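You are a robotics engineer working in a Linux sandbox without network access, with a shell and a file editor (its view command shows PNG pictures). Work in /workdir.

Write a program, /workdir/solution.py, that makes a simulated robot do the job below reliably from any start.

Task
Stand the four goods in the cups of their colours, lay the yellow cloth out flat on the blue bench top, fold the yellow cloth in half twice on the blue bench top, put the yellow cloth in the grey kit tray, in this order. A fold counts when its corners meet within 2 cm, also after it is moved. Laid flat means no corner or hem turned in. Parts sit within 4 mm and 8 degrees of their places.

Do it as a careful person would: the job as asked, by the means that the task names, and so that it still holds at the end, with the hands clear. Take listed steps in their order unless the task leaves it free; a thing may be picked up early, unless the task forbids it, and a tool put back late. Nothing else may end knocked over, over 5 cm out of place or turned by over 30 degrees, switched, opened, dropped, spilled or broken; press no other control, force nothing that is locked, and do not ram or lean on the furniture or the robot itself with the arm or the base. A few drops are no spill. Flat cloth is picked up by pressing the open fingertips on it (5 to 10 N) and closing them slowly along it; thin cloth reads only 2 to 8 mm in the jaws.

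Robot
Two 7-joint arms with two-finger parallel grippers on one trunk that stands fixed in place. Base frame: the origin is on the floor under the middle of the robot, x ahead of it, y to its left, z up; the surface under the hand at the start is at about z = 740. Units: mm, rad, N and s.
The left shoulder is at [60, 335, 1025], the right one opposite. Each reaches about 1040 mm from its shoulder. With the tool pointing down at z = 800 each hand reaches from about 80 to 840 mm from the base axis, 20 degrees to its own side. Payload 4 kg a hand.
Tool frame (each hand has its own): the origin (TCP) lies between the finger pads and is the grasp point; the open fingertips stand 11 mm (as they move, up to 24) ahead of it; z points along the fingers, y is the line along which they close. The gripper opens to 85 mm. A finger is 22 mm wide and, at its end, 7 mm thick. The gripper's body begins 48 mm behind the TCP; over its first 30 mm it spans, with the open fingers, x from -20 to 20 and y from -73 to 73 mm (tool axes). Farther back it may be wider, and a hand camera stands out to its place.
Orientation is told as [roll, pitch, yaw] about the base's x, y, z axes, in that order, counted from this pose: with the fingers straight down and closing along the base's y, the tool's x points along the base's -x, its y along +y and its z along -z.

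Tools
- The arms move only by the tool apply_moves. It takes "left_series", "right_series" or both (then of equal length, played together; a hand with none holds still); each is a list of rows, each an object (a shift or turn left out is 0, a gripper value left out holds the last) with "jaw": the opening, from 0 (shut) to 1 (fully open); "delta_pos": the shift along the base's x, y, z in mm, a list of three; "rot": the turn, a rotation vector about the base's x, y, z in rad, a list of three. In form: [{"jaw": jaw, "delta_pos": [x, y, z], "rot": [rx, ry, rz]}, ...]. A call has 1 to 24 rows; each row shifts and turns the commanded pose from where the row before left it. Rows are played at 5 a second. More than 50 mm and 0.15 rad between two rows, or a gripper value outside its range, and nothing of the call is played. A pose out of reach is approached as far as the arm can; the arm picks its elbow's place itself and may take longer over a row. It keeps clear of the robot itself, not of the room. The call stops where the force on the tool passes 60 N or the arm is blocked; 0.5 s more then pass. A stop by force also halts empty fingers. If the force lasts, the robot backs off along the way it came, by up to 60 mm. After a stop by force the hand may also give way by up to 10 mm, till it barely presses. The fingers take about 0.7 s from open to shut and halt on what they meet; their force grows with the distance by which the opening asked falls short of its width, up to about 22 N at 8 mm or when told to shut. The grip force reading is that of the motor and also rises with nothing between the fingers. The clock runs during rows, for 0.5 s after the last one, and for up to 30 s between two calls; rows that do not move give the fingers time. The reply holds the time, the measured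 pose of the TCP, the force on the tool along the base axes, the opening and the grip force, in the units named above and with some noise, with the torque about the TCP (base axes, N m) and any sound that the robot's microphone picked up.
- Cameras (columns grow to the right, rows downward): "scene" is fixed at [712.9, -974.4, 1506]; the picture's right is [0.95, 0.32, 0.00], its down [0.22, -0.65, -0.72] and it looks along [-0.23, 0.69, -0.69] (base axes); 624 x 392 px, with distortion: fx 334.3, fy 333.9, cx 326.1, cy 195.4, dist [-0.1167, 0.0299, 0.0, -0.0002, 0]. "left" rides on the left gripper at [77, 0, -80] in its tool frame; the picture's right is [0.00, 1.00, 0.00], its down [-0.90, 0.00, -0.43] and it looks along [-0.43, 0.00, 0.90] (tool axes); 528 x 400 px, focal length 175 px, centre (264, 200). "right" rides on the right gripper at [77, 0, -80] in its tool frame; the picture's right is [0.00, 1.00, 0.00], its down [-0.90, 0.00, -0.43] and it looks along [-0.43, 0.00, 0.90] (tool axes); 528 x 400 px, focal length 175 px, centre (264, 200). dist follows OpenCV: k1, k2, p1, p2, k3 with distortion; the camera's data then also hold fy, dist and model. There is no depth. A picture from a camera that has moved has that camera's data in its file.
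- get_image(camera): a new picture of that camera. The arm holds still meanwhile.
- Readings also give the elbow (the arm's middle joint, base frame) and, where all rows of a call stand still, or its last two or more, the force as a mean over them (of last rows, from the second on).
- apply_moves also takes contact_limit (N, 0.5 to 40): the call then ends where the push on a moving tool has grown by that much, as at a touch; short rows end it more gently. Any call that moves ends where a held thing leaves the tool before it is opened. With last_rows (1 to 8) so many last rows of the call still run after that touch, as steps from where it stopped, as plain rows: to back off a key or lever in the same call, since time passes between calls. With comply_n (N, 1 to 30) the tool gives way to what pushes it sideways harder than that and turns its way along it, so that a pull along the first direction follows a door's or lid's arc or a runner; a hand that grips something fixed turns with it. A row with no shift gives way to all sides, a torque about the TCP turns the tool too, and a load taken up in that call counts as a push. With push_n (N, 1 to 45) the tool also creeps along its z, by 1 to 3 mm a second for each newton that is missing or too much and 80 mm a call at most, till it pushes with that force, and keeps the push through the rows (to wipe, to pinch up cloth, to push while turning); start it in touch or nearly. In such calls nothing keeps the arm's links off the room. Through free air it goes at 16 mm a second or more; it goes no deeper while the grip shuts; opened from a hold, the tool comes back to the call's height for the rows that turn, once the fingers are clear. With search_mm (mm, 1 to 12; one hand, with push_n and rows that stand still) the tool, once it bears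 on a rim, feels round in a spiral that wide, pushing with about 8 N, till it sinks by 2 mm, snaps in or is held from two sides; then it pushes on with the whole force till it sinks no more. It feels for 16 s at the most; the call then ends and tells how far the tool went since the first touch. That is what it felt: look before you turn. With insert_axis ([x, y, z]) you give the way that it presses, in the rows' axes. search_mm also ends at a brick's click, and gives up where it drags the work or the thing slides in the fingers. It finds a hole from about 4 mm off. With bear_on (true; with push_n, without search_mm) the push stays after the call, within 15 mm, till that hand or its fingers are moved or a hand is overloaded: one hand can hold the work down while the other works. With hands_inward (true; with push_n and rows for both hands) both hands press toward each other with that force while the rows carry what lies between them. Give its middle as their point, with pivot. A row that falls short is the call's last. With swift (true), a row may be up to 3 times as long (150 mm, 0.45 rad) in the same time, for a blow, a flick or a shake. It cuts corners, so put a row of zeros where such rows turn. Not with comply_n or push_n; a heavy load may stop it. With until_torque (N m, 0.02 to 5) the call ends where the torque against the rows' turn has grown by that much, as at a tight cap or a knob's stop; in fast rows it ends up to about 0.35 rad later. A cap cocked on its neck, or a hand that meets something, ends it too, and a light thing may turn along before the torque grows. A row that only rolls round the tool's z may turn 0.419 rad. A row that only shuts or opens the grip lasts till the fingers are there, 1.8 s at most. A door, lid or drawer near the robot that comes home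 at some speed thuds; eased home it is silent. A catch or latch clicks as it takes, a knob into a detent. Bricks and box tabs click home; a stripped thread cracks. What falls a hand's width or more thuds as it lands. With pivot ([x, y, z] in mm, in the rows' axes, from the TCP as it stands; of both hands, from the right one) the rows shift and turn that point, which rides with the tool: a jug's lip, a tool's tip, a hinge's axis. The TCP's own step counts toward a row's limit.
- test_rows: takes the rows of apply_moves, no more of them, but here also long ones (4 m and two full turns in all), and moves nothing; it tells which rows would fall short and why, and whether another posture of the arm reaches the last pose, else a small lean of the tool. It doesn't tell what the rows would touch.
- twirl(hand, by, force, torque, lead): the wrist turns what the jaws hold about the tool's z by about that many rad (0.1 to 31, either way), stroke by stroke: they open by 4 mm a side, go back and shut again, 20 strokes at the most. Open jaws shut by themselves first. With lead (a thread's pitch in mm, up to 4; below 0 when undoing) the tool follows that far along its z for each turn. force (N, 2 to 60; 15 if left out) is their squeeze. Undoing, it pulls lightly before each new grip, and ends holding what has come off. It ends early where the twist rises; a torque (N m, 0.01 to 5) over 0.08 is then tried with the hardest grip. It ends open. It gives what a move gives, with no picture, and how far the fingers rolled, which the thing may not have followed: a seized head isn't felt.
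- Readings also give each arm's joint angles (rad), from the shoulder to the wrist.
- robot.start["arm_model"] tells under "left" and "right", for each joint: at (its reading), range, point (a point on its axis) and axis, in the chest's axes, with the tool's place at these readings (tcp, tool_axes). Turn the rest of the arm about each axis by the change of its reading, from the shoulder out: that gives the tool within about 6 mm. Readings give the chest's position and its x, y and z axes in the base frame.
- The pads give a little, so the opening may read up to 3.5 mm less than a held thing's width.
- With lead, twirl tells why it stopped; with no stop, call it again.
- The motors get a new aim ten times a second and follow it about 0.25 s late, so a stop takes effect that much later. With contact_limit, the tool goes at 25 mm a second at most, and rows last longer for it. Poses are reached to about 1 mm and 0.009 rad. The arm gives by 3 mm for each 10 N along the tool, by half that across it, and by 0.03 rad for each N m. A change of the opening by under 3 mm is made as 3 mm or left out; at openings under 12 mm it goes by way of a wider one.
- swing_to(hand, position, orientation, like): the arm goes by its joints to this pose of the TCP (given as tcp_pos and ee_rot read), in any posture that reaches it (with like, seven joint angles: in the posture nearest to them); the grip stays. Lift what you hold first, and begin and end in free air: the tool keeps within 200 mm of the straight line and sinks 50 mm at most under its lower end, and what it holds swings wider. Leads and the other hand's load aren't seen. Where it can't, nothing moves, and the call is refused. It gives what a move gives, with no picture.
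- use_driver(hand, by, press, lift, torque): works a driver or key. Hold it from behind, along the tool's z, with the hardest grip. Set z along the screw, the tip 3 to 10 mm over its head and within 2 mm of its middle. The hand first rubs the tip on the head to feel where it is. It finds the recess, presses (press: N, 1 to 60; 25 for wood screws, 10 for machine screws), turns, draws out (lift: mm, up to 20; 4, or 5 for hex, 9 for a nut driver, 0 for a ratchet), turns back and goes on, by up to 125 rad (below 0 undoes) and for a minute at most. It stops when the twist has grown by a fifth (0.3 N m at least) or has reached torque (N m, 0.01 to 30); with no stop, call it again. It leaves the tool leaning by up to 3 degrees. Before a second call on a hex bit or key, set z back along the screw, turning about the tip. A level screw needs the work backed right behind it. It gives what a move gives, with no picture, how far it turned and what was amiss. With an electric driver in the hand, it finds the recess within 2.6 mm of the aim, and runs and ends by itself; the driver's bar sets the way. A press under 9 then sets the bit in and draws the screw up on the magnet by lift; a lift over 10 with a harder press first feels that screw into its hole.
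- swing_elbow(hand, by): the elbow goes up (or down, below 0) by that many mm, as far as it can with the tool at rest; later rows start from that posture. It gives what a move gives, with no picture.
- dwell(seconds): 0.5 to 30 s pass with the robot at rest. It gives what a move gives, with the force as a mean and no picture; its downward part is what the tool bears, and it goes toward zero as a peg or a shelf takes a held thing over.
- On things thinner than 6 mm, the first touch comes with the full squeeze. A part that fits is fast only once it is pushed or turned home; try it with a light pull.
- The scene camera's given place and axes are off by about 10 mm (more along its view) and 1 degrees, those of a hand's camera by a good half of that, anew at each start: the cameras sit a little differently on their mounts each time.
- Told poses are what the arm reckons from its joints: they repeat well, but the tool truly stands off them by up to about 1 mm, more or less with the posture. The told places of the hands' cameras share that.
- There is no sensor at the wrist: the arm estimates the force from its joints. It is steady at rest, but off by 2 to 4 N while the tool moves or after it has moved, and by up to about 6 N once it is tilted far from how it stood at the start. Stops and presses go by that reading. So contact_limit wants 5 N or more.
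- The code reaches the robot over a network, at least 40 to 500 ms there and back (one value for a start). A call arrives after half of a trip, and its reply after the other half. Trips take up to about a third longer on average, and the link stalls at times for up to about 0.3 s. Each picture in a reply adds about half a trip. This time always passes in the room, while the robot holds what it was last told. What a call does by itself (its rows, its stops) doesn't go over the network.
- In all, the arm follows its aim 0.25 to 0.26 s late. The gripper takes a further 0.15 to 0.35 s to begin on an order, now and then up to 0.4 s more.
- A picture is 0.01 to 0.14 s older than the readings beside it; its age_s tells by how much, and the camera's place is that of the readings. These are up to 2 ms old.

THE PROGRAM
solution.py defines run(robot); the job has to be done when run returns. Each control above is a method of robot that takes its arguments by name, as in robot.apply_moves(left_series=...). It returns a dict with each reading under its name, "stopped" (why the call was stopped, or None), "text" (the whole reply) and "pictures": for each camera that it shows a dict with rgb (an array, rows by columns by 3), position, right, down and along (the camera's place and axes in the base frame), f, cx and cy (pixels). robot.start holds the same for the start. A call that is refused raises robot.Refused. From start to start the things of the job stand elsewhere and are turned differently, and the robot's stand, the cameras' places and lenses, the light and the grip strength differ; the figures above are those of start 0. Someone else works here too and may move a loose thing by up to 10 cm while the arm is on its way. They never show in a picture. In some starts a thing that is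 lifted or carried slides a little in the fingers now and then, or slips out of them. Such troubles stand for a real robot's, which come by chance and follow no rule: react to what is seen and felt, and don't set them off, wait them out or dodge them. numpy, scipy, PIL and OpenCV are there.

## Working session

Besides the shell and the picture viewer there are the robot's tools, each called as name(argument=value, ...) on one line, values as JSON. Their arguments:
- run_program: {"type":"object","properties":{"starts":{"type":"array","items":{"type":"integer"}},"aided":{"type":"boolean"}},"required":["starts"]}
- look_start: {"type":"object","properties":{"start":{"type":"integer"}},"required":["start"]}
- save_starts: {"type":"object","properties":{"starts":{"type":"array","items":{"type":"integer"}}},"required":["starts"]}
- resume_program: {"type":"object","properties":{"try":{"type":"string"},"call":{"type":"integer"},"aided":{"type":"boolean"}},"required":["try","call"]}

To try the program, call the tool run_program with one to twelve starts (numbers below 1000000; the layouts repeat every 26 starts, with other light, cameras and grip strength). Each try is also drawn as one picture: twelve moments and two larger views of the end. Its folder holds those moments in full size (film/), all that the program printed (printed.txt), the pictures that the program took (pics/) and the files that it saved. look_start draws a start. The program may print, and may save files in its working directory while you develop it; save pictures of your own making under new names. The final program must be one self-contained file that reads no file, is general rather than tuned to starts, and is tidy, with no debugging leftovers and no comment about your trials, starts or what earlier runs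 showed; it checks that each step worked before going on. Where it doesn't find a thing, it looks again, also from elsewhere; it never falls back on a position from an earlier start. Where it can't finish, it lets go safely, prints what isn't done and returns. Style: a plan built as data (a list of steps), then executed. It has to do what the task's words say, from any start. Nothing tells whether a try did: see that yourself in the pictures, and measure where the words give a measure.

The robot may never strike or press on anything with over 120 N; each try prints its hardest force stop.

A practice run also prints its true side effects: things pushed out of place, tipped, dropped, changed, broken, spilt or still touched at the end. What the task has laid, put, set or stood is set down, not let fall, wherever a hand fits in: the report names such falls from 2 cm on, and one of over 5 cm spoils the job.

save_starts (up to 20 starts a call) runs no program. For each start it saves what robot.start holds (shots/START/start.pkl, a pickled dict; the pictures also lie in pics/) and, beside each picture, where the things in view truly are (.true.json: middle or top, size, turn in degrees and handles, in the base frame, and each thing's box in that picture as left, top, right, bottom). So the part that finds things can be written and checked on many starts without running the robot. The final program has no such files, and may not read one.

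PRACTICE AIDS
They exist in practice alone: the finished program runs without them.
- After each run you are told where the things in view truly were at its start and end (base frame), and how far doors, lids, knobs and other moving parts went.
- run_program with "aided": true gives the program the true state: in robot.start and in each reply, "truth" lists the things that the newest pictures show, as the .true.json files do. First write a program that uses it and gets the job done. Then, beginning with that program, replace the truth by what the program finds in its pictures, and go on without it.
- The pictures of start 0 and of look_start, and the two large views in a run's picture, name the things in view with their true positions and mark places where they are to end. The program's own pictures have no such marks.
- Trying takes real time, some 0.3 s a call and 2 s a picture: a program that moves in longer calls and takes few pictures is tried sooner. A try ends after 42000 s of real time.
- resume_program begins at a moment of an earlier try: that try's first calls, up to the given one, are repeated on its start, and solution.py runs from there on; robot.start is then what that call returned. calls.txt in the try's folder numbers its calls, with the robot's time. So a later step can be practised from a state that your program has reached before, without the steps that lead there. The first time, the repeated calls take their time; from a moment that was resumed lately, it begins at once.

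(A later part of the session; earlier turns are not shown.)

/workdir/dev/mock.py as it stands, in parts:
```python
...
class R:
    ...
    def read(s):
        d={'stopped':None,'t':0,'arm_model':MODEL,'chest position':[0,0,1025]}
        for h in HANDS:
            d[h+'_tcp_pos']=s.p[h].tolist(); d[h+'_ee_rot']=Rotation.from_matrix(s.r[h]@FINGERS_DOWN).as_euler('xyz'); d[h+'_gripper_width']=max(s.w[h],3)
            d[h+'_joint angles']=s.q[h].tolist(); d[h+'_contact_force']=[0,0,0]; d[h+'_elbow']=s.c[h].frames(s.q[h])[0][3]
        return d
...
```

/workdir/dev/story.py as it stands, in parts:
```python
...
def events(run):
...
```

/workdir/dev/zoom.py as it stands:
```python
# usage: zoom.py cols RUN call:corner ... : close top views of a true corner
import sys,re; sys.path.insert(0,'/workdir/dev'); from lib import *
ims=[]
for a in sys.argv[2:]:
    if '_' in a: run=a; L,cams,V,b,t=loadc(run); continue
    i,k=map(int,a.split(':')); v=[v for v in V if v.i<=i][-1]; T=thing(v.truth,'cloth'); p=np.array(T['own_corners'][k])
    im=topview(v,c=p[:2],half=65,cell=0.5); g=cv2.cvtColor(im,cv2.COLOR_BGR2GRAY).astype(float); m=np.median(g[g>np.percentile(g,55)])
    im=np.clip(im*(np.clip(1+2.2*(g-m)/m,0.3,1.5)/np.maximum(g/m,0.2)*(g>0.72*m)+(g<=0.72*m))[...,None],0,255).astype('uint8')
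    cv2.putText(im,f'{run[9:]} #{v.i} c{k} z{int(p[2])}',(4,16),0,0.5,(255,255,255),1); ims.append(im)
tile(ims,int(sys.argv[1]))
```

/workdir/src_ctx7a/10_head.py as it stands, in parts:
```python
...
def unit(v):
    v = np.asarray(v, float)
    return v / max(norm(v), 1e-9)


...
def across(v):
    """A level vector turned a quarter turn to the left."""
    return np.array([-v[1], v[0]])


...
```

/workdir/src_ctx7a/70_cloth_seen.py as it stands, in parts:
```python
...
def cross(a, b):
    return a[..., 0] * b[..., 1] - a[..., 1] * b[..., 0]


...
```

```bash
cd /workdir && python dev/seq.py 4 0.72 026_start52:-4: 026_start54:-4: 026_start55:-4: 026_start57:-4: && for s in 52 54 55 56 57 60 61 62 63; do echo == $s; grep -E "^## (folded|stowed)|pinched" runs/026_start$s/dbg.txt | tail -6 | cut -c1-200; done
```

```text
== 52
    pinched [2.9, 2.9] [741, 741]
## folded call 165 [[636, 123, 757], [333, 38, 741], [329, 10, 742], [622, 133, 750]] [315, 28, 318, 19, 327, 304] open 0.52 top 757.00
    pinched [4.7, 4.3] [743, 743]
## folded call 176 [[570, 36, 759], [557, 56, 751], [560, 36, 741], [563, 49, 753]] [25, 23, 18, 16, 21, 9] open 0.26 top 770.00
    pinched [4.7] [743]
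## stowed call 189 [[359, -256, 761], [341, -267, 752], [364, -255, 745], [348, -274, 757]] [23, 27, 28, 21, 17, 11] open 0.25 top 773.00
== 54
    pinched [3.2, 2.8] [741, 741]
## folded call 165 [[405, -40, 742], [694, 91, 742], [692, 72, 741], [403, -42, 747]] [317, 19, 311, 6, 308, 320] open 0.51 top 754.00
    pinched [6.8, 4.8] [744, 743]
## folded call 176 [[611, -53, 742], [629, -35, 741], [613, -57, 743], [605, -55, 741]] [25, 27, 8, 6, 5, 31] open 0.26 top 766.00
    pinched [2.8] [744]
## stowed call 191 [[572, -232, 748], [553, -204, 747], [571, -224, 748], [570, -221, 745]] [34, 27, 4, 12, 8, 24] open 0.26 top 766.00
== 55
    pinched [2.1, 2.7] [741, 741]
## folded call 173 [[739, 101, 741], [437, 9, 741], [444, -5, 742], [743, 99, 742]] [316, 16, 317, 5, 313, 319] open 0.51 top 760.00
    pinched [4.4, 4.8] [743, 744]
## folded call 184 [[669, -97, 746], [669, -89, 744], [657, -104, 741], [670, -99, 748]] [8, 19, 16, 3, 15, 11] open 0.25 top 763.00
    pinched [4.8] [743]
## stowed call 205 [[595, -259, 751], [587, -258, 749], [596, -262, 745], [596, -260, 752]] [8, 11, 7, 2, 7, 10] open 0.25 top 778.00
== 56
    pinched [2.9, 2.5] [742, 741]
## folded call 385 [[453, -3, 741], [449, -6, 746], [741, 102, 745], [742, 120, 746]] [7, 311, 18, 314, 307, 319] open 0.50 top 758.00
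    pinched [4.0, 4.8] [743, 742]
## folded call 398 [[661, -83, 748], [650, -92, 745], [664, -95, 751], [676, -67, 750]] [15, 16, 30, 22, 13, 36] open 0.27 top 761.00
    pinched [7.2] [742]
## stowed call 421 [[613, -276, 755], [614, -264, 749], [622, -282, 757], [595, -260, 756]] [13, 21, 35, 24, 11, 21] open 0.25 top 766.00
== 57
    pinched [3.2, 2.9] [742, 742]
## folded call 143 [[483, -34, 741], [489, -33, 741], [783, 85, 744], [779, 66, 741]] [6, 317, 20, 312, 323, 306] open 0.51 top 756.00
    pinched [4.5, 8.0] [743, 745]
## folded call 158 [[678, -70, 742], [692, -55, 741], [696, -55, 747], [685, -81, 741]] [21, 7, 29, 13, 24, 27] open 0.26 top 771.00
    pinched [3.2] [747]
## stowed call 183 [[647, -262, 745], [639, -261, 747], [637, -257, 753], [656, -272, 746]] [8, 7, 25, 13, 14, 20] open 0.26 top 783.00
== 60
    pinched [2.6, 2.6] [741, 741]
## folded call 251 [[742, 104, 750], [739, 112, 741], [443, 4, 742], [448, 11, 755]] [12, 315, 16, 308, 315, 308] open 0.49 top 765.00
    pinched [3.6, 5.9] [743, 744]
## folded call 262 [[668, -50, 744], [675, -31, 742], [674, -37, 741], [639, -35, 741]] [20, 6, 35, 33, 15, 36] open 0.26 top 770.00
    pinched [5.0] [743]
## stowed call 285 [[624, -233, 745], [598, -205, 753], [604, -203, 751], [607, -203, 745]] [39, 7, 7, 34, 37, 12] open 0.27 top 775.00
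== 61
    pinched [4.0, 2.4] [741, 741]
## folded call 287 [[334, 27, 743], [340, 31, 743], [632, 134, 744], [635, 129, 742]] [7, 310, 6, 318, 317, 311] open 0.50 top 757.00
    pinched [4.8, 3.2] [744, 743]
## folded call 298 [[575, 48, 744], [551, 54, 749], [566, 56, 750], [572, 50, 748]] [25, 15, 9, 5, 13, 21] open 0.26 top 770.00
    pinched [3.2] [742]
## stowed call 311 [[366, -244, 753], [362, -250, 753], [346, -266, 754], [364, -244, 756]] [7, 23, 28, 4, 30, 7] open 0.26 top 766.00
== 62
    pinched [2.3, 2.7] [741, 741]
## folded call 241 [[590, 264, 741], [296, 151, 741], [296, 147, 752], [590, 258, 746]] [315, 12, 314, 8, 317, 313] open 0.51 top 753.00
    pinched [8.4, 8.0] [743, 743]
## folded call 254 [[531, 180, 741], [507, 183, 742], [499, 175, 741], [517, 170, 746]] [24, 11, 19, 18, 32, 17] open 0.28 top 763.00
    pinched [8.4] [743]
## stowed call 269 [[425, 27, 753], [421, 21, 753], [431, 16, 745], [436, 9, 753]] [7, 14, 12, 21, 15, 19] open 0.27 top 770.00
== 63
    pinched [2.4, 2.8] [741, 742]
## folded call 216 [[485, -40, 748], [782, 57, 746], [786, 60, 742], [488, -34, 741]] [312, 6, 312, 10, 317, 308] open 0.51 top 753.00
    pinched [5.2, 6.0] [743, 744]
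## folded call 227 [[661, -76, 741], [673, -75, 749], [687, -71, 742], [676, -62, 743]] [14, 16, 14, 21, 26, 15] open 0.25 top 769.00
    pinched [3.6] [744]
## stowed call 248 [[651, -211, 745], [662, -233, 749], [649, -197, 746], [642, -212, 750]] [25, 38, 17, 10, 14, 29] open 0.26 top 779.00
```

View /workdir/view/a.png

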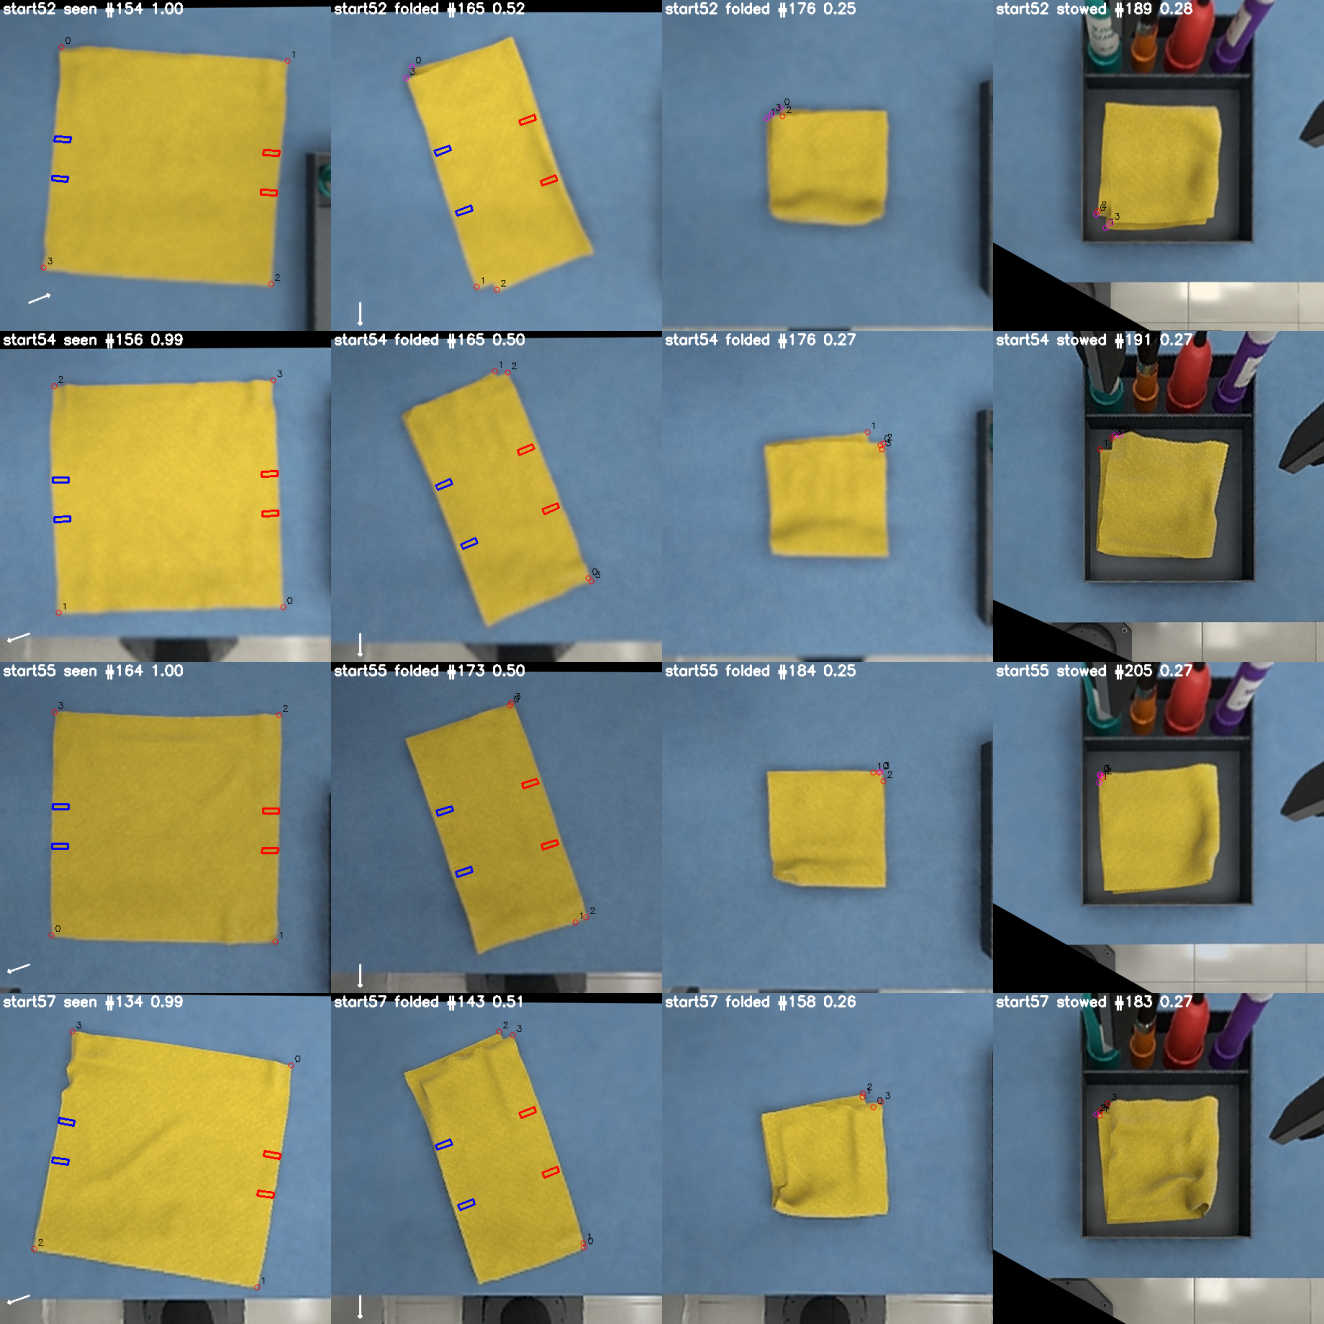

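```bash
cd /workdir && cat > dev/folds.py <<'EOF'
# usage: folds.py NNN : signed corner offsets after each fold, in lay coordinates (back from the lay's end, toward the left hand)
import sys,re,glob; sys.path.insert(0,'/workdir/dev'); from lib import *
from story import events
for d in sorted(glob.glob(f'/workdir/runs/{sys.argv[1]}_start*')):
    run=os.path.basename(d); E=events(run); txt=open(d+'/dbg.txt').read()
    holds=re.findall(r"## hold \d+ (\{.*?\}) span (\S+) lay \[(.*?)\] \[(.*?)\] (\d+) fold",txt); n=0
    for i,e in enumerate(E):
        if e['label']!='folded' or 'grips' not in e: continue
        before=E[i-1]['c']; c=e['c']; g=e['grips']; L,R=np.array(g['left'][:2]),np.array(g['right'][:2]); line=unit(L-R); mid=(L+R)/2
        dd=e['d']; h=[h for h in holds if eval(h[0],{'np':np})==g][0]; end=np.array(h[2].split(),float)
        l2=across(dd); l2=l2*np.sign(l2@line) ; sgn=np.sign(cross(l2,dd)); d0=across(line)*sgn
        s=''
        for k in np.lexsort([(before[:,:2]-mid)@d0>0,(before[:,:2]-mid)@line<0]):
            b=before[k,:2]-mid; a=c[k,:2]-end
            s+=' %s%s(%3.0f)%4.0f,%4.0f,z%-2.0f'%('L' if b@line>0 else 'R','bot' if b@d0>0 else 'top',abs(b@d0),-a@dd,a@l2,c[k,2]-740)
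        print(run[9:],'F%d'%(1 if e['o'].spread>0.4 else 2),e['jaws'],s)
EOF
python dev/folds.py 026 | sort -k2,2 -s
```

```text
52 F1 [2.9, 2.9]  Ltop(154) 139, 153,z10 Lbot(155) 125, 163,z17 Rtop(156) 123,-164,z2  Rbot(156) 148,-151,z1 
54 F1 [3.2, 2.8]  Ltop(158) 131, 161,z1  Lbot(158) 113, 170,z2  Rtop(156) 140,-149,z7  Rbot(159) 138,-146,z2 
55 F1 [2.1, 2.7]  Ltop(159) 143, 157,z2  Lbot(153) 140, 154,z1  Rtop(161) 139,-160,z2  Rbot(153) 123,-161,z1 
56 F1 [2.9, 2.5]  Ltop(159) 140, 159,z5  Lbot(154) 124, 166,z6  Rtop(158) 143,-153,z6  Rbot(141) 141,-148,z1 
57 F1 [3.2, 2.9]  Ltop(153) 135, 156,z1  Lbot(156) 119, 166,z4  Rtop(155) 128,-156,z1  Rbot(157) 129,-150,z1 
60 F1 [2.6, 2.6]  Ltop(159) 138, 159,z10 Lbot(153) 130, 159,z1  Rtop(145) 126,-149,z15 Rbot(157) 131,-156,z2 
61 F1 [4.0, 2.4]  Ltop(159) 137, 163,z4  Lbot(155) 131, 164,z2  Rtop(144) 139,-147,z3  Rbot(159) 137,-154,z3 
62 F1 [2.3, 2.7]  Ltop(156) 134, 159,z6  Lbot(160) 128, 161,z1  Rtop(157) 138,-155,z12 Rbot(153) 135,-154,z1 
63 F1 [2.4, 2.8]  Ltop(158) 145, 156,z6  Lbot(157) 143, 161,z2  Rtop(156) 135,-156,z8  Rbot(158) 130,-151,z1 
52 F2 [4.7, 4.3]  Ltop(163) 115,  56,z19 Ltop(153) 108,  69,z13 Lbot(151) 102,  76,z11 Lbot(164) 105,  56,z1 
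54 F2 [6.8, 4.8]  Rtop(162) 123, -55,z1  Rtop(153) 107, -77,z3  Rbot(155) 105, -73,z2  Rbot(158)  99, -75,z1 
55 F2 [4.4, 4.8]  Rtop(156) 112, -67,z6  Rtop(159) 113, -69,z8  Rbot(159) 112, -59,z4  Rbot(157) 100, -74,z1 
56 F2 [4.0, 4.8]  Rtop(154) 110, -75,z11 Rtop(161) 122, -47,z10 Rbot(153) 107, -63,z8  Rbot(157)  96, -72,z5 
57 F2 [4.5, 8.0]  Rtop(163) 130, -45,z7  Rtop(152) 119, -71,z1  Rbot(160) 112, -60,z2  Rbot(154) 126, -45,z1 
60 F2 [3.6, 5.9]  Rtop(156) 113, -70,z4  Rtop(156) 120, -51,z2  Rbot(159) 119, -57,z1  Rbot(152)  84, -55,z1 
61 F2 [4.8, 3.2]  Ltop(159) 111,  76,z10 Ltop(160) 117,  70,z8  Lbot(157) 120,  68,z4  Lbot(150)  96,  74,z9 
62 F2 [8.4, 8.0]  Rtop(158) 126, -70,z1  Rtop(156) 112, -80,z6  Rbot(157) 102, -67,z2  Rbot(158)  94, -75,z1 
63 F2 [5.2, 6.0]  Rtop(155) 107, -85,z9  Rtop(160) 121, -81,z2  Rbot(157)  95, -86,z1  Rbot(153) 110, -72,z3 
```

```bash
cd /workdir && python dev/zoom.py 5 026_start52 165:0 165:1 026_start54 165:1 165:0 026_start55 173:1 173:0 026_start56 385:2 385:0 026_start57 143:2 143:0 026_start60 251:0 251:2 026_start62 241:1 026_start63 216:0 216:1; grep -A16 "hold 154" runs/026_start52/dbg.txt | cut -c1-220
```

```text
## hold 154 {'left': [598.4, 102.7, -1.64, 48.0], 'right': [579.3, -187.5, 4.65, 48.0]} span 290.86 lay [525.32 -50.  ] [ 0.34 -0.94] 270 fold slack 0.00
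155 t386.1 mv12  l[598, 133, 911] w48.2 F[0, 0, 0] e162 r[579, -217, 912] w48.2 F[-3, -1, -1] e-288 
156 t387.6 swing_elbow {'hand': 'left', 'by': 200.0} l[598, 132, 912] w48.2 F[-1, 0, -1] e177  left hand out of reach, approached as far as the arm can: row 1
157 t388.8 mv1  l[598, 132, 912] w48.2 F[-1, 0, -1] e177 r[579, -218, 911] w48.2 F[-3, -1, -1] e-288 
158 t390.9 mv6  l[598, 103, 767] w48.2 F[-2, 1, 1] e142 r[580, -188, 766] w48.2 F[-1, 0, -1] e-259 
159 t399.5 mv7 {'push_n': 7.0} l[601, 102, 765] w2.9 F[0, -2, 8] e141 r[580, -187, 766] w2.9 F[-2, 0, 6] e-258 
    pinched [2.9, 2.9] [741, 741]
160 t404.5 mv20  l[567, 255, 907] w2.9 F[1, 0, -1] e279 r[296, 153, 910] w2.9 F[-1, -2, -1] e-88 
161 t408.4 mv15  l[662, 0, 773] w2.9 F[0, 1, 0] e134 r[388, -100, 773] w2.9 F[1, 0, 1] e-167 
162 t411.0 mv7  l[675, -34, 843] w49.7 F[0, 1, 0] e125 r[401, -134, 844] w50.0 F[-1, 0, -1] e-214 
163 t412.6 mv2  l[684, 2, 894] w49.7 F[0, -1, 0] e148 r[354, -150, 893] w50.0 F[0, 0, 2] e-252 
164 t415.6 mv9  l[471, 2, 1079] w85.3 F[-2, 0, 0] e197 r[460, -450, 950] w85.0 F[-2, -2, -1] e-340 
165 get_image {'camera': 'left'}
## folded call 165 [[636, 123, 757], [333, 38, 741], [329, 10, 742], [622, 133, 750]] [315, 28, 318, 19, 327, 304] open 0.52 top 757.00
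    size? 0.52 [163.28 315.44 156.89 330.52] [15.43  1.99  1.21 10.52] 11.96
## Done: fold the cloth in half.
    comfort 34.85
```

View /workdir/view/a.png

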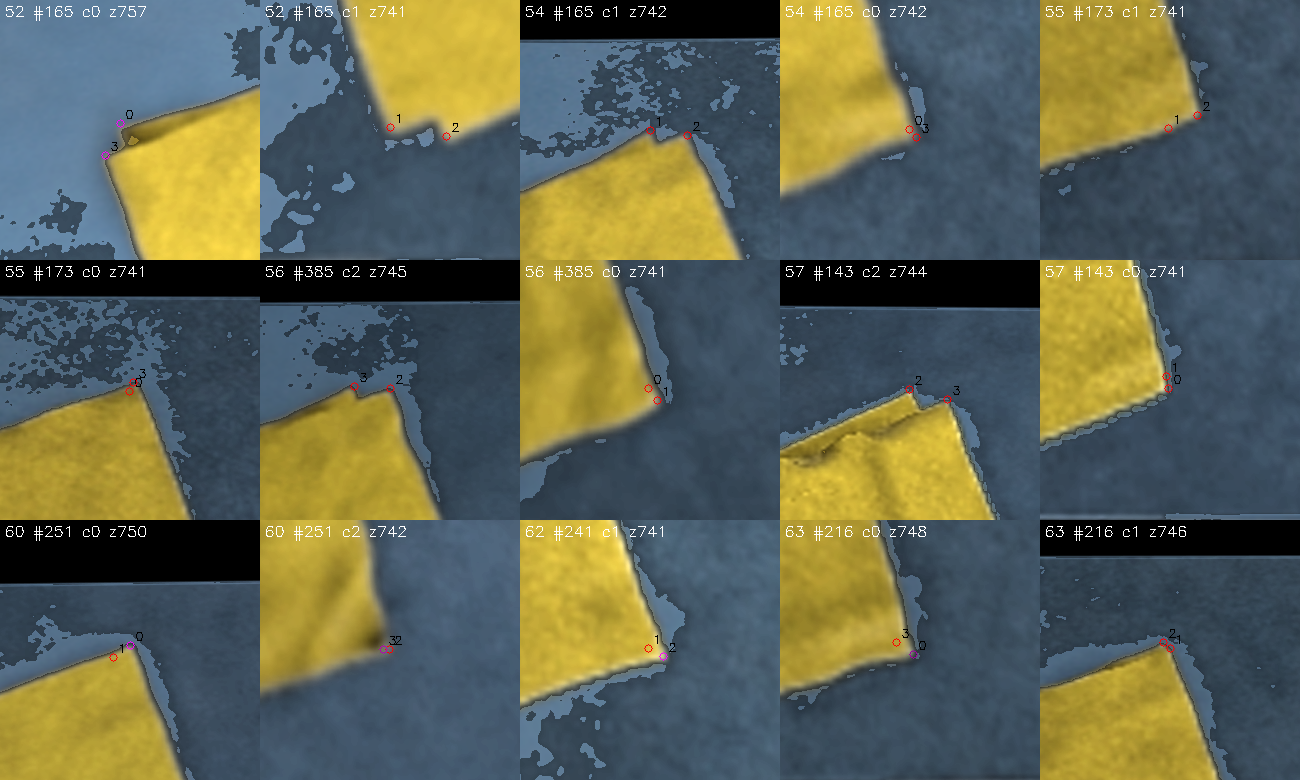

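```bash
cd /workdir && cat dev/lib.py | head -70; sed -n 60,220p src/20_arms.py
```

```text
import glob,pickle,sys,time,os
os.environ.setdefault('OMP_NUM_THREADS','1'); os.environ.setdefault('OPENBLAS_NUM_THREADS','1')
exec(compile('\n\n'.join(open(f).read() for f in sorted(glob.glob('/workdir/src/*.py'))),'sol','exec'))
def debug(*a):
    if os.environ.get("D"): print("   ",*a)
VAR=dict(w1=48.0,lift=3.0)
def unevenness(o): return max((1-o.spread)/0.035,(CLOTH-o.sides.min())/12,o.corner_gaps.max()/10,o.raggedness/8)
np.set_printoptions(precision=2,suppress=True,linewidth=200)
def load(run):
    L=pickle.load(open(f'/workdir/runs/{run}/log.pkl','rb')); st=L[0][1]; cams={}; V=[]
    for h in HANDS:
        if os.path.exists(f'/workdir/runs/{run}/job.pkl'):
            cams[h]=Camera.__new__(Camera); vars(cams[h]).update(pickle.load(open(f'/workdir/runs/{run}/job.pkl','rb'))['cams'][h])
        else: cams[h]=Camera(st['pictures'][h],np.array(st[h+'_tcp_pos'])); cams[h].balance(st['pictures'][h])
    last=None
    for i,e in enumerate(L):
        r=e[1]
        if 'left_tcp_pos' in r: last=r
        for h in HANDS:
            if h in r.get('pictures',{}) and last:
                v=View(h,cams[h],r['pictures'][h],last[h+'_tcp_pos']); v.i=i; v.state=last; v.truth=r.get('truth'); V.append(v)
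    return L,cams,V
def thing(T,n,key='centre'):
    for t in T or []:
        if n in t['name'] and key in t: return t
def bgr(v): return np.clip(v.rgb[:,:,::-1]*255,0,255).astype('uint8').copy()
def tile(ims,cols,out='/workdir/view/a.png',sc=1):
    ims=[cv2.resize(i,None,fx=sc,fy=sc,interpolation=cv2.INTER_AREA if sc<1 else cv2.INTER_CUBIC) for i in ims]
    h=max(i.shape[0] for i in ims); w=max(i.shape[1] for i in ims)
    ims=[cv2.copyMakeBorder(i,0,h-i.shape[0],0,w-i.shape[1],0) for i in ims]
    while len(ims)%cols: ims.append(np.zeros_like(ims[0]))
    cv2.imwrite(out,np.vstack([np.hstack(ims[i:i+cols]) for i in range(0,len(ims),cols)]))
_cal={}
def loadc(run):
    L,cams,V=load(run); f=f'/workdir/runs/{run}/fix.pkl'
    if os.path.exists(f'/workdir/runs/{run}/job.pkl'):
        j=pickle.load(open(f'/workdir/runs/{run}/job.pkl','rb')); return L,cams,V,Bench(*j['bench']),Tray(*j['tray'])
    if not os.path.exists(f):
        k=next((i for i in range(2,len(V)-7) if [v.hand for v in V[i:i+8]]==['left','right']*4),None)
        b,t,a=calibrate(V[k:k+8],cams); pickle.dump(({h:cams[h].fix for h in cams},tuple(b),tuple(t)),open(f,'wb'))
    fx,b,t=pickle.load(open(f,'rb'))
    for h in cams: cams[h].fix=fx[h]
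    return L,cams,V,Bench(*b),Tray(*t)
def topview(v,c=None,half=230,cell=1.0,z=743,marks=True):
    t=thing(v.truth,'cloth')
    if c is None: c=np.array(t['centre'][:2])
    g=np.arange(half,-half,-cell); G=np.stack(np.meshgrid(g,g,indexing='ij'),-1)+c
    im=cv2.remap(bgr(v),v.project(at(G,z)).astype('float32'),None,cv2.INTER_CUBIC)
    if t and marks:
        for k,p in enumerate(t['own_corners']):
            q=v.on_level(v.project(np.array(p)),z); px=((c+half-q)/cell)[::-1].astype(int)
            cv2.circle(im,tuple(map(int,px)),4,(0,0,255) if p[2]<748 else (255,0,255),1); cv2.putText(im,str(k),(int(px[0])+5,int(px[1])-5),0,0.4,(0,0,0),1)
    return im
def draw_outline(im,o,c,half=230,frame=True):
    px=lambda q:tuple(int(round(x)) for x in (c+half-q)[::-1])
    for p in o.points[::2]: cv2.circle(im,px(p),0,(0,0,0),-1)
    for k in o.corners: cv2.circle(im,px(o.points[k]),6,(255,255,255),1)
    if frame:
        for k in range(4): cv2.line(im,px(o.frame[k-1]),px(o.frame[k]),(0,255,0),1)
def draw_grips(im,grips,c,half=230):
    for h,g in grips.items():
        a=along(g.yaw); n=across(a)
        for s in (-1,1):
            q=np.array([g.xy+a*u+n*s*(g.opening/2+w) for u,w in ((-11,0),(11,0),(11,7),(-11,7))])
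            cv2.polylines(im,[np.round((c+half-q)[:,::-1]).astype(np.int32)],True,(0,0,255) if h=='right' else (255,0,0),2)
    (a, radii_a), (b, radii_b) = balls
    return float((np.linalg.norm(a[:, None] - b, axis=2) - radii_a[:, None] - radii_b).min())


def drawn_in(hand, pose):
    """The pose moved level toward the shoulder as far as the arm's length requires."""
    wrist = pose.pos - WRIST_TO_TCP * pose.rot[:, 2] - SHOULDER[hand]
    excess = norm(wrist[:2]) - np.sqrt(max(728.0 ** 2 - wrist[2] ** 2, 0.0))
    return pose._replace(pos=pose.pos - max(excess, 0.0) * unit(at(wrist, 0.0)))


class Chain:
    """One arm's joints. It follows a path with the least joint motion, so its elbow wanders."""

    def __init__(self, model, chest):
        self.at, self.ranges, self.points, self.axes, self.tcp = (np.array(model[key], float)
                                                                  for key in ("at", "range", "point", "axis", "tcp"))
        self.chest = np.array(chest, float)

    def frames(self, joints):
        """A point on each joint's axis, these axes, and the TCP."""
        rot, shift, points, axes = np.eye(3), self.chest, [], []
        for point, axis, own in zip(self.points, self.axes, turn(self.axes * (joints - self.at)[:, None])):
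            points.append(rot @ point + shift)
            axes.append(rot @ axis)
            rot = rot @ own
            shift = points[-1] - rot @ point
        return np.array(points), np.array(axes), rot @ self.tcp + shift

    def after(self, joints, row):
        """The joints after a row."""
        for _ in range(3):
            points, axes, tcp = self.frames(joints)
            jacobian = np.c_[np.cross(axes, tcp - points) / 1000, axes]
            twist = np.r_[np.divide(row["delta_pos"], 1000), row["rot"]] / 3
            joints = joints + jacobian @ np.linalg.solve(jacobian.T @ jacobian + 1e-5 * np.eye(6), twist)
        return joints

    def strays(self, joints, wall):
        """Whether the elbow should be brought back to its highest place: near the side wall or a joint's end,
        or when it has swung far, the hand is in free air and the upper arm would not then stand upright."""
        points, _, tcp = self.frames(joints)
        elbow, out = points[3] - points[1], unit(points[5] - points[1])
        aside = elbow - (elbow @ out) * out
        top = unit(UP - out * out[2])
        highest, swivel = elbow - aside + norm(aside) * top, np.arccos(np.clip(unit(aside) @ top, -1, 1))
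        if points[3][1] > wall - 85 and elbow[1] > highest[1] + 20:
            return True
        if np.abs(self.ranges - joints[:, None]).min() < 0.1 and swivel > 0.15:
            return True
        return swivel > 0.35 and norm(aside) > 90 and tcp[2] > BENCH_Z + 85 and highest[:2] @ unit(out[:2]) > 110


class Arms:
    """Moves the hands along straight legs between absolute poses and keeps the latest readings."""

    def __init__(self, robot):
        self.robot = robot
        self.state = robot.start
        self.chains = {hand: Chain(self.state["arm_model"][hand], self.state["chest position"]) for hand in HANDS}
        self.side_wall, self.cramped = np.inf, set()

    def pos(self, hand):
        return np.array(self.state[hand + "_tcp_pos"], float)

    def rot(self, hand):
        return Rotation.from_euler("xyz", self.state[hand + "_ee_rot"]).as_matrix() @ FINGERS_DOWN

    def opening(self, hand):
        return float(self.state[hand + "_gripper_width"])

    def tip(self, hand):
        return self.pos(hand) + self.rot(hand)[:, 2] * fingertip(self.opening(hand))

    def force(self, hand):
        return np.array(self.state.get(hand + "_mean force", self.state[hand + "_contact_force"]), float)

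    def call(self, control, **arguments):
        try:
            self.state = getattr(self.robot, control)(**arguments)
        except self.robot.Refused as refusal:
            raise Trouble(f"{control} was refused: {refusal}") from refusal
        return self.state

    @staticmethod
    def _turns(hand, start, goal, joint):
        """Split a change of orientation into a roll about the tool's axis, taken the way round that
        the last joint allows from its present angle, and a tilt."""
        tilt = np.cross(start.rot[:, 2], goal.rot[:, 2])
        tilt = unit(tilt) * np.arctan2(norm(tilt), start.rot[:, 2] @ goal.rot[:, 2])
        rest = start.rot.T @ turn(-tilt) @ goal.rot
        roll = np.arctan2(rest[1, 0], rest[0, 0])
        if abs(roll) > 0.7:
            change = posture(hand, goal.pos, goal.rot).roll - joint
            roll += 2 * np.pi * np.round((SIDE[hand] * change - roll) / (2 * np.pi))
        return roll, tilt

    def trace(self, legs):
        """The poses, row by row, of legs given as dicts: hand -> Pose, 'step' (mm a row), 'rows' (at least)."""
        hands = [hand for hand in HANDS if any(hand in leg for leg in legs)]
        path = {hand: [Pose(self.pos(hand), self.rot(hand))] for hand in hands}
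        joints = {hand: self.state[hand + "_joint angles"][6] for hand in hands}
        for leg in legs:
            count, changes = leg.get("rows", 1), {}
            for hand in hands:
                start, goal = path[hand][-1], leg.get(hand, Pose())
                goal = Pose(start.pos if goal.pos is None else np.asarray(goal.pos, float),
                            start.rot if goal.rot is None else goal.rot, goal.jaw)
                roll, tilt = self._turns(hand, start, goal, joints[hand])
                joints[hand] += SIDE[hand] * roll
                changes[hand] = start, goal, roll, tilt
                count = max(count, int(np.ceil(norm(goal.pos - start.pos) / leg.get("step", 48.0))),
                            int(np.ceil(np.hypot(roll, norm(tilt)) / 0.145)))
            for count in itertools.count(count):
                rows = {hand: [drawn_in(hand, Pose(start.pos + share * (goal.pos - start.pos),
                                                   turn(share * tilt) @ start.rot @ turn(UP * share * roll), goal.jaw))
                               for share in np.arange(1, count + 1) / count]
                        for hand, (start, goal, roll, tilt) in changes.items()}
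                if all(norm(a.pos - b.pos) < 49.5 for h in hands for a, b in zip(path[h][-1:] + rows[h], rows[h])):
                    break
            for hand in hands:
                path[hand] += rows[hand]
        return path

    def _steady_rows(self, hand, rows, least):
        """How many of the rows, and at least so many, can be played before the elbow strays."""
        joints = np.array(self.state[hand + "_joint angles"], float)
        for count, row in enumerate(rows):
            if count >= least and self.chains[hand].strays(joints, self.side_wall):
                return count
            joints = self.chains[hand].after(joints, row)
        return len(rows)

    def move(self, *legs, **options):
        """Play the legs, and raise the elbows on the way where they stray. Returns why the robot stopped
        or fell short, or None."""
        series = {}
        for hand, poses in self.trace(legs).items():
            rows = series[hand] = []
            for before, after in zip(poses, poses[1:]):
                rows.append({"delta_pos": (after.pos - before.pos).tolist(),
                             "rot": Rotation.from_matrix(after.rot @ before.rot.T).as_rotvec().tolist()})
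                if after.jaw is not None:
                    rows[-1]["jaw"] = float(np.clip(after.jaw / JAW_MAX, 0.0, 1.0))
        least = dict.fromkeys(series, 24 if options else 1)
        while total := len(next(iter(series.values()))):
            size = int(np.ceil(total / np.ceil(total / 24)))
            steady = {hand: self._steady_rows(hand, rows[:size], least[hand]) for hand, rows in series.items()}
            count = min(steady.values())
            reply = self.call("apply_moves", **{hand + "_series": rows[:count] for hand, rows in series.items()}, **options)
            short = [key for key in reply if "out of reach" in key]
            self.cramped |= {key.split()[0] for key in short}
            if reply["stopped"] or short:
                return reply["stopped"] or short[0]
            for hand in series:
                if steady[hand] < min(size, count + 3):
                    if self.call("swing_elbow", hand=hand, by=200.0)["stopped"]:
                        return self.state["stopped"]
                    least[hand] = 2 if norm(np.subtract(self.state[hand + "_elbow"], reply[hand + "_elbow"])) > 10 else 8
                series[hand] = series[hand][count:]
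        return None
```

```bash
cd /workdir && cat src/50_job.py src/30_views.py
```

```text
# ---------------------------------------------------------------- what the robot knows, and looking around

def hand_boxes(opening):
    """The hand as boxes in tool axes: their middles and half sizes."""
    tip, half = fingertip(opening), opening / 2
    spans = [((-20, 20), (-max(half + 31, 58), max(half + 31, 58)), (-78, -48)),    # body
             ((-42, 42), (-62, 62), (-105, -78)),
             ((-62, 46), (-46, 46), (-330, -105)),                                # wrist
             ((35, 108), (-16, 16), (-112, -62)),                                 # camera
             ((35, 95), (-48, 48), (-180, -120))]
    for s in (-1, 1):
        spans += [((-11, 11), sorted((s * half, s * (half + 9))), (tip - 22, tip)),
                  ((-13, 13), sorted((s * half, s * (half + 17))), (tip - 42, tip - 22)),
                  ((-20, 20), sorted((s * half, s * (half + 31))), (-48, tip - 42))]
    spans = np.array(spans, float)
    return spans.mean(2), (spans[..., 1] - spans[..., 0]) / 2


def hand_corners(pose):
    middles, halves = hand_boxes(pose.jaw)
    signs = np.array(list(itertools.product((-1, 1), repeat=3)))
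    return pose.pos + (middles[:, None] + halves[:, None] * signs).reshape(-1, 3) @ pose.rot.T


def hand_gap(pose, points, boxes=slice(None)):
    """The least distance from the hand to any of the points."""
    if not len(points):
        return 99.0
    middles, halves = hand_boxes(pose.jaw)
    over = np.abs(((points - pose.pos) @ pose.rot)[:, None] - middles[boxes]) - halves[boxes]
    return float((np.linalg.norm(np.maximum(over, 0), axis=2) + np.minimum(over.max(2), 0)).min())


TRAVEL_Z = BENCH_Z + 135  # fingertips at this height pass over every good


def above(pose, z=TRAVEL_Z):
    """The pose raised until the lowest part of the hand is at z."""
    return pose._replace(pos=pose.pos + UP * (z - hand_corners(pose)[:, 2].min()))


class Job:
    """The robot together with all that it has found out."""

    def __init__(self, robot):
        self.robot, self.arms = robot, Arms(robot)
        self.cameras, self.views = {}, []
        for hand in HANDS:
            picture = robot.start["pictures"][hand]
            self.cameras[hand] = Camera(picture, self.arms.pos(hand))
            self.cameras[hand].balance(picture)
            self.views.append(View(hand, self.cameras[hand], picture, self.arms.pos(hand)))
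        self.bench = self.tray = None
        self.goods, self.seated, self.lost, self.load = {}, set(), set(), None
        self.heap = np.zeros((0, 3))
        self.cloth = self.crease = None      # the cloth's outline, and the side of it that is its last fold
        self.cloth_place = np.array([500.0, 200.0])
        self.missed_folds = 0

    def look(self, hand):
        picture = self.robot.get_image(camera=hand)["pictures"][hand]
        self.views = self.views[-15:] + [View(hand, self.cameras[hand], picture, self.arms.pos(hand))]
        return self.views[-1]

    def pose(self, hand):
        return Pose(self.arms.pos(hand), self.arms.rot(hand), self.arms.opening(hand))

    def go(self, *legs, **options):
        """Move, and treat any stop as trouble."""
        stopped = self.arms.move(*legs, **options)
        if stopped:
            raise Trouble(stopped)

    def rise(self, hand):
        """A leg straight up to where the hand passes over all goods, if it is not there yet."""
        here = self.pose(hand)
        return {hand: Pose(at(here.pos, max(here.pos[2], above(here).pos[2])))}

    def travel(self, hand, goal):
        """Legs that take the empty hand over everything to a pose above the goods."""
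        start = self.rise(hand)[hand].pos
        path = self.arms.trace([{hand: Pose(start)}, {hand: goal}])[hand]
        lowest = min(hand_corners(pose._replace(jaw=goal.jaw))[:, 2].min() for pose in path if pose.pos[2] > start[2] - 1 or pose.jaw is not None)
        extra = UP * max(0.0, TRAVEL_Z - 5 - lowest)
        return [{hand: Pose(start + extra)}, {hand: goal._replace(pos=goal.pos + extra)}, {hand: goal}]

    def shift(self, goals):
        """Take both hands over the goods to their goals: together, or one after the other if that keeps the arms apart."""
        def gap(legs):
            path = self.arms.trace(legs)
            return min(15.0, *(arm_gap(dict(zip(HANDS, poses))) for poses in zip(path["left"][1:], path["right"][1:])))

        rise = {**self.rise("left"), **self.rise("right")}
        orders = [[goals]] + [[{hand: goals[hand]} for hand in order] for order in itertools.permutations(HANDS)]
        self.go(*max(([rise] + legs for legs in orders), key=gap), {})

    def unwind(self):
        """Lift each empty hand whose arm has fallen short of a pose, and swing that arm back to how it stood at first."""
        start = self.robot.start
        for hand in sorted(self.arms.cramped):
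            self.arms.move({hand: Pose(at(self.arms.pos(hand), max(self.arms.pos(hand)[2], TRAVEL_Z + 80)))})
            if self.arms.pos(hand)[2] > TRAVEL_Z + 60:
                with contextlib.suppress(Trouble):
                    self.arms.call("swing_to", hand=hand, position=list(start[hand + "_tcp_pos"]),
                                   orientation=list(start[hand + "_ee_rot"]), like=list(start[hand + "_joint angles"]))
        self.arms.cramped.clear()

    def look_from(self, hand, pose):
        self.go(*self.travel(hand, pose), {})
        return self.look(hand)

    def wall_gap(self, pose):
        """The least distance from the hand to the walls behind and left of the bench."""
        return float(self.bench.margins(hand_corners(pose))[:, [1, 3]].min())

    def obstacles(self, without=None):
        """Points on the tray and on the goods."""
        ahead, left = (np.linspace(-half, half, int(half / 4)) for half in TRAY_HALF)
        rim = [self.tray.point(u, v) for u in ahead for v in left[[0, -1]]]
        rim += [self.tray.point(u, v) for u in (ahead[0], CUP_ROW - 35, ahead[-1]) for v in left]
        cups = [self.tray.cup(colour) + (radius + 2) * circle(16) for colour, (_, radius) in CUPS.items()]
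        goods = [placing.cloud() for colour, placing in self.goods.items() if colour != without]
        return np.concatenate([at(rim, TRAY_RIM_Z), at(np.concatenate(cups), CUP_RIM_Z)] + goods)

    def resting(self, hand):
        """A pose high up at the hand's own side, out of the other hand's way."""
        y = min(self.bench.left - 190, 340.0) if hand == "left" else -400.0
        return Pose(np.array([400.0, y, 1080.0]), tool(SIDE[hand] * 1.2), JAW_MAX)


def viewpoint(hand, xy, z, yaw, pitch=0.0):
    """A pose from which the hand's camera has xy well in view, drawn in until the arm reaches it."""
    rot = tool(yaw, pitch)
    pos = at(xy, z) + at(along(yaw), 0.0) * (77 - (z + 80 - BENCH_Z) * np.tan(0.36 - pitch))
    for _ in range(60):
        if ease(hand, pos, rot) > 0:
            break
        outward = unit(at(pos - SHOULDER[hand], 0.0))
        pos = pos + 10 * outward * (1 if norm((pos - SHOULDER[hand])[:2]) < 450 else -1)
    return Pose(pos, rot, JAW_MAX)


def facing(hand, xy, twist):
    """The yaw that points away from the hand's shoulder toward xy, twisted the way that its wrist turns."""
    return heading(xy - SHOULDER[hand][:2]) + SIDE[hand] * twist


def bench_tour(job, height=1020.0):
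    """Pictures from above that together cover the bench."""
    bench = job.bench
    for hand, y in (("right", bench.right + 250), ("right", bench.right + 500), ("left", bench.left - 280)):
        for x in (bench.near + 180, bench.far - 150):
            xy = np.array([x, y])
            other = HANDS[hand == "left"]
            job.go({hand: Pose(at(job.arms.pos(hand), max(job.arms.pos(hand)[2], TRAVEL_Z + 40)))},
                   {hand: viewpoint(hand, xy, height, facing(hand, xy, 0.5)), other: job.resting(other)}, {})
            yield job.look(hand)


def trace_heap(views, bench):
    """Points that are yellow in every picture that shows them."""
    grid = np.stack(np.meshgrid(np.arange(bench.near, bench.far, 12.0), np.arange(bench.right, bench.left, 12.0),
                                BENCH_Z + np.array([8.0, 30, 50, 70])), -1).reshape(-1, 3)
    yellow, bare = np.zeros(len(grid)), np.zeros(len(grid))
    for view in views:
        pixels = view.project(grid)
        yellow += view.inside(pixels) * sample(view.mask("yellow"), pixels)
        bare += view.inside(pixels) * sample(view.mask("blue"), pixels)
    return grid[(yellow > 1.5) & (bare < 0.5)]


def get_bearings(job):
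    """Look at the cups and the bench's edges from several poses, and calibrate both cameras on them."""
    job.bench = rough_bench(job.views)
    job.arms.side_wall = job.bench.left
    found = next(filter(None, map(spot_cups, itertools.chain(job.views[-1:], bench_tour(job)))), None)
    if not found:
        raise Trouble("the tray's cups were not found")
    job.tray = found[0]
    for _ in range(3):
        cups = job.tray.point(CUP_ROW, 0)
        end = np.array([(job.bench.near + job.bench.far) / 2 - 60, job.bench.left - 230])
        views = []
        for z, twist, pitch in ((1000, 0.25, 0.0), (880, 0.25, 0.25), (880, 1.6, 0.1), (880, 3.1, 0.1)):
            left = Pose(at([np.clip(end[0], 420, 600), min(end[1], 330)], z + 15), tool(twist + 0.4 * (twist < 3), 0.0), JAW_MAX)
            job.go({"right": viewpoint("right", cups, z, facing("right", cups, twist), pitch), "left": left}, {})
            views += [job.look(hand) for hand in HANDS]
        job.bench, job.tray, agreement = calibrate(views, job.cameras)
        if agreement > 0.85:
            job.arms.side_wall = job.bench.left
            job.heap = trace_heap(views, job.bench)
            if len(job.heap):
                job.cloth_place = job.heap[:, :2].mean(0)
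            return
    raise Trouble("the cameras could not be calibrated")
# ---------------------------------------------------------------- pictures

BENCH_COLOUR = np.array([88.0, 116.0, 142.0])
# Hue (degrees), half width of the hue band, least saturation.
HUES = {"red": (1, 12, 0.42), "orange": (24, 10, 0.45), "yellow": (52, 16, 0.3), "teal": (180, 15, 0.5),
        "blue": (210, 12, 0.24), "purple": (263, 24, 0.38)}


def sample(image, pixels):
    """Bilinear values of a picture or mask at (column, row) positions."""
    where = [pixels[..., 1], pixels[..., 0]]
    if image.ndim == 3:
        return np.stack([sample(image[..., k], pixels) for k in range(image.shape[2])], -1)
    return map_coordinates(image, where, order=1, mode="nearest", output=np.float32)


def disc(radius):
    return cv2.getStructuringElement(cv2.MORPH_ELLIPSE, (2 * radius + 1, 2 * radius + 1))


class Camera:
    """A hand's camera: its told mount, its colour balance and the correction found by calibration
    (shift and turn in its own axes, and the relative error of the focal length)."""

    def __init__(self, picture, tcp):
        self.mount = np.array([picture[k] for k in ("right", "down", "along")]) @ (picture["position"] - tcp)
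        self.fix = np.zeros(7)
        self.gain = np.ones(3, np.float32)

    def balance(self, picture):
        """Scale the colours so that the bench top gets its usual blue."""
        hsv = cv2.cvtColor(picture["rgb"].astype(np.float32) / 255, cv2.COLOR_RGB2HSV)
        bluish = (np.abs(hsv[..., 0] - 210) < 18) & (hsv[..., 1] > 0.17) & (hsv[..., 2] > 0.25)
        if bluish.sum() > 2000:
            bluish &= hsv[..., 1] > 0.75 * np.percentile(hsv[..., 1][bluish], 90)
            self.gain = (BENCH_COLOUR / np.median(picture["rgb"][bluish], 0)).astype(np.float32)


class View:
    """One picture of a hand's camera with the pose it was taken from."""

    def __init__(self, hand, camera, picture, tcp):
        self.hand, self.camera, self.tcp = hand, camera, np.array(tcp, float)
        self.told_axes = np.array([picture[k] for k in ("right", "down", "along")], float)
        self.told_focal, self.centre = picture["f"], np.array([picture["cx"], picture["cy"]], float)
        rgb = picture["rgb"]
        if np.any(picture.get("dist", 0)):
            lens = np.array([[picture["f"], 0, picture["cx"]], [0, picture["fy"], picture["cy"]], [0, 0, 1]])
            square = lens.copy()
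            square[1, 1] = picture["f"]
            rgb = cv2.undistort(rgb, lens, np.asarray(picture["dist"], float), None, square)
        self.rgb = rgb.astype(np.float32) * camera.gain / 255
        self.size = np.array(rgb.shape[1::-1])
        self._masks = {}

    def frame(self, fix=None):
        fix = self.camera.fix if fix is None else fix
        return (self.tcp + (self.camera.mount + fix[:3]) @ self.told_axes,
                turn(-fix[3:6]) @ self.told_axes, self.told_focal * (1 + fix[6]))

    @property
    def eye(self):
        return self.frame()[0]

    def project(self, points, fix=None):
        eye, axes, focal = self.frame(fix)
        local = (points - eye) @ axes.T
        return local[..., :2] / np.maximum(local[..., 2:], 1.0) * focal + self.centre

    def on_level(self, pixels, z, fix=None):
        """Where the rays through pixels meet the level z."""
        eye, axes, focal = self.frame(fix)
        rays = at((np.asarray(pixels, float) - self.centre) / focal, 1.0) @ axes
        return eye[:2] + rays[..., :2] * ((z - eye[2]) / np.minimum(rays[..., 2], -0.02))[..., None]

    def inside(self, pixels, border=2):
        return np.all((pixels >= border) & (pixels <= self.size - 1 - border), -1)

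    @cached_property
    def hsv(self):
        return cv2.cvtColor(cv2.GaussianBlur(self.rgb, (0, 0), 0.7), cv2.COLOR_RGB2HSV)

    def mask(self, colour):
        if colour not in self._masks:
            hue, width, least = HUES[colour]
            h, s, v = cv2.split(self.hsv)
            self._masks[colour] = ((np.abs((h - hue + 180) % 360 - 180) < width) & (s > least)
                                   & (v > (0.2 if colour == "blue" else 0.12))).astype(np.uint8)
        return self._masks[colour]

    @cached_property
    def backdrop(self):
        """Mask of greys that are neither as dark as the fingers nor as light as a label."""
        _, s, v = cv2.split(self.hsv)
        return ((s < 0.3) & (v > 0.14) & (v < 0.5)).astype(np.uint8)

    def fill(self, points, grow=0):
        """Mask of the convex hull of points in space."""
        image = np.zeros(self.size[::-1], np.uint8)
        pixels = np.clip(self.project(points.reshape(-1, 3)), -4000, 4000)
        cv2.fillConvexPoly(image, cv2.convexHull(np.round(pixels * 8).astype(np.int32)), 1, shift=3)
        return cv2.dilate(image, disc(grow)) if grow else image

    def outline(self, mask):
        """Points on the border of a mask, moved to where the colour is half way between both sides,
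        and their outward normals."""
        contours = cv2.findContours(mask, cv2.RETR_EXTERNAL, cv2.CHAIN_APPROX_NONE)[0]
        points = np.concatenate([c[:, 0] for c in contours if len(c) > 8] + [np.zeros((0, 2))]).astype(float)
        points = points[self.inside(points, 5)]
        soft = cv2.GaussianBlur(mask.astype(np.float32), (0, 0), 1.5)
        normals = -np.stack([sample(cv2.Sobel(soft, cv2.CV_32F, *k), points) for k in ((1, 0), (0, 1))], 1)
        normals /= np.linalg.norm(normals, axis=1, keepdims=True) + 1e-6
        steps = np.linspace(-2.5, 3.5, 13)
        colours = sample(self.rgb, points[:, None] + steps[:, None] * normals[:, None])
        colours -= colours.mean(2, keepdims=True)
        contrast = colours[:, :2].mean(1) - colours[:, -2:].mean(1)
        share = np.einsum("nsk,nk->ns", colours - colours[:, -2:].mean(1, keepdims=True), contrast)
        share = np.clip(share / ((contrast ** 2).sum(1, keepdims=True) + 1e-6), 0, 1)
        return points + normals * (steps[0] - 0.25 + 0.5 * share.sum(1))[:, None], normals


def circle(count):
    angles = np.arange(count) * 2 * np.pi / count
    return np.stack([np.cos(angles), np.sin(angles)], 1)
```

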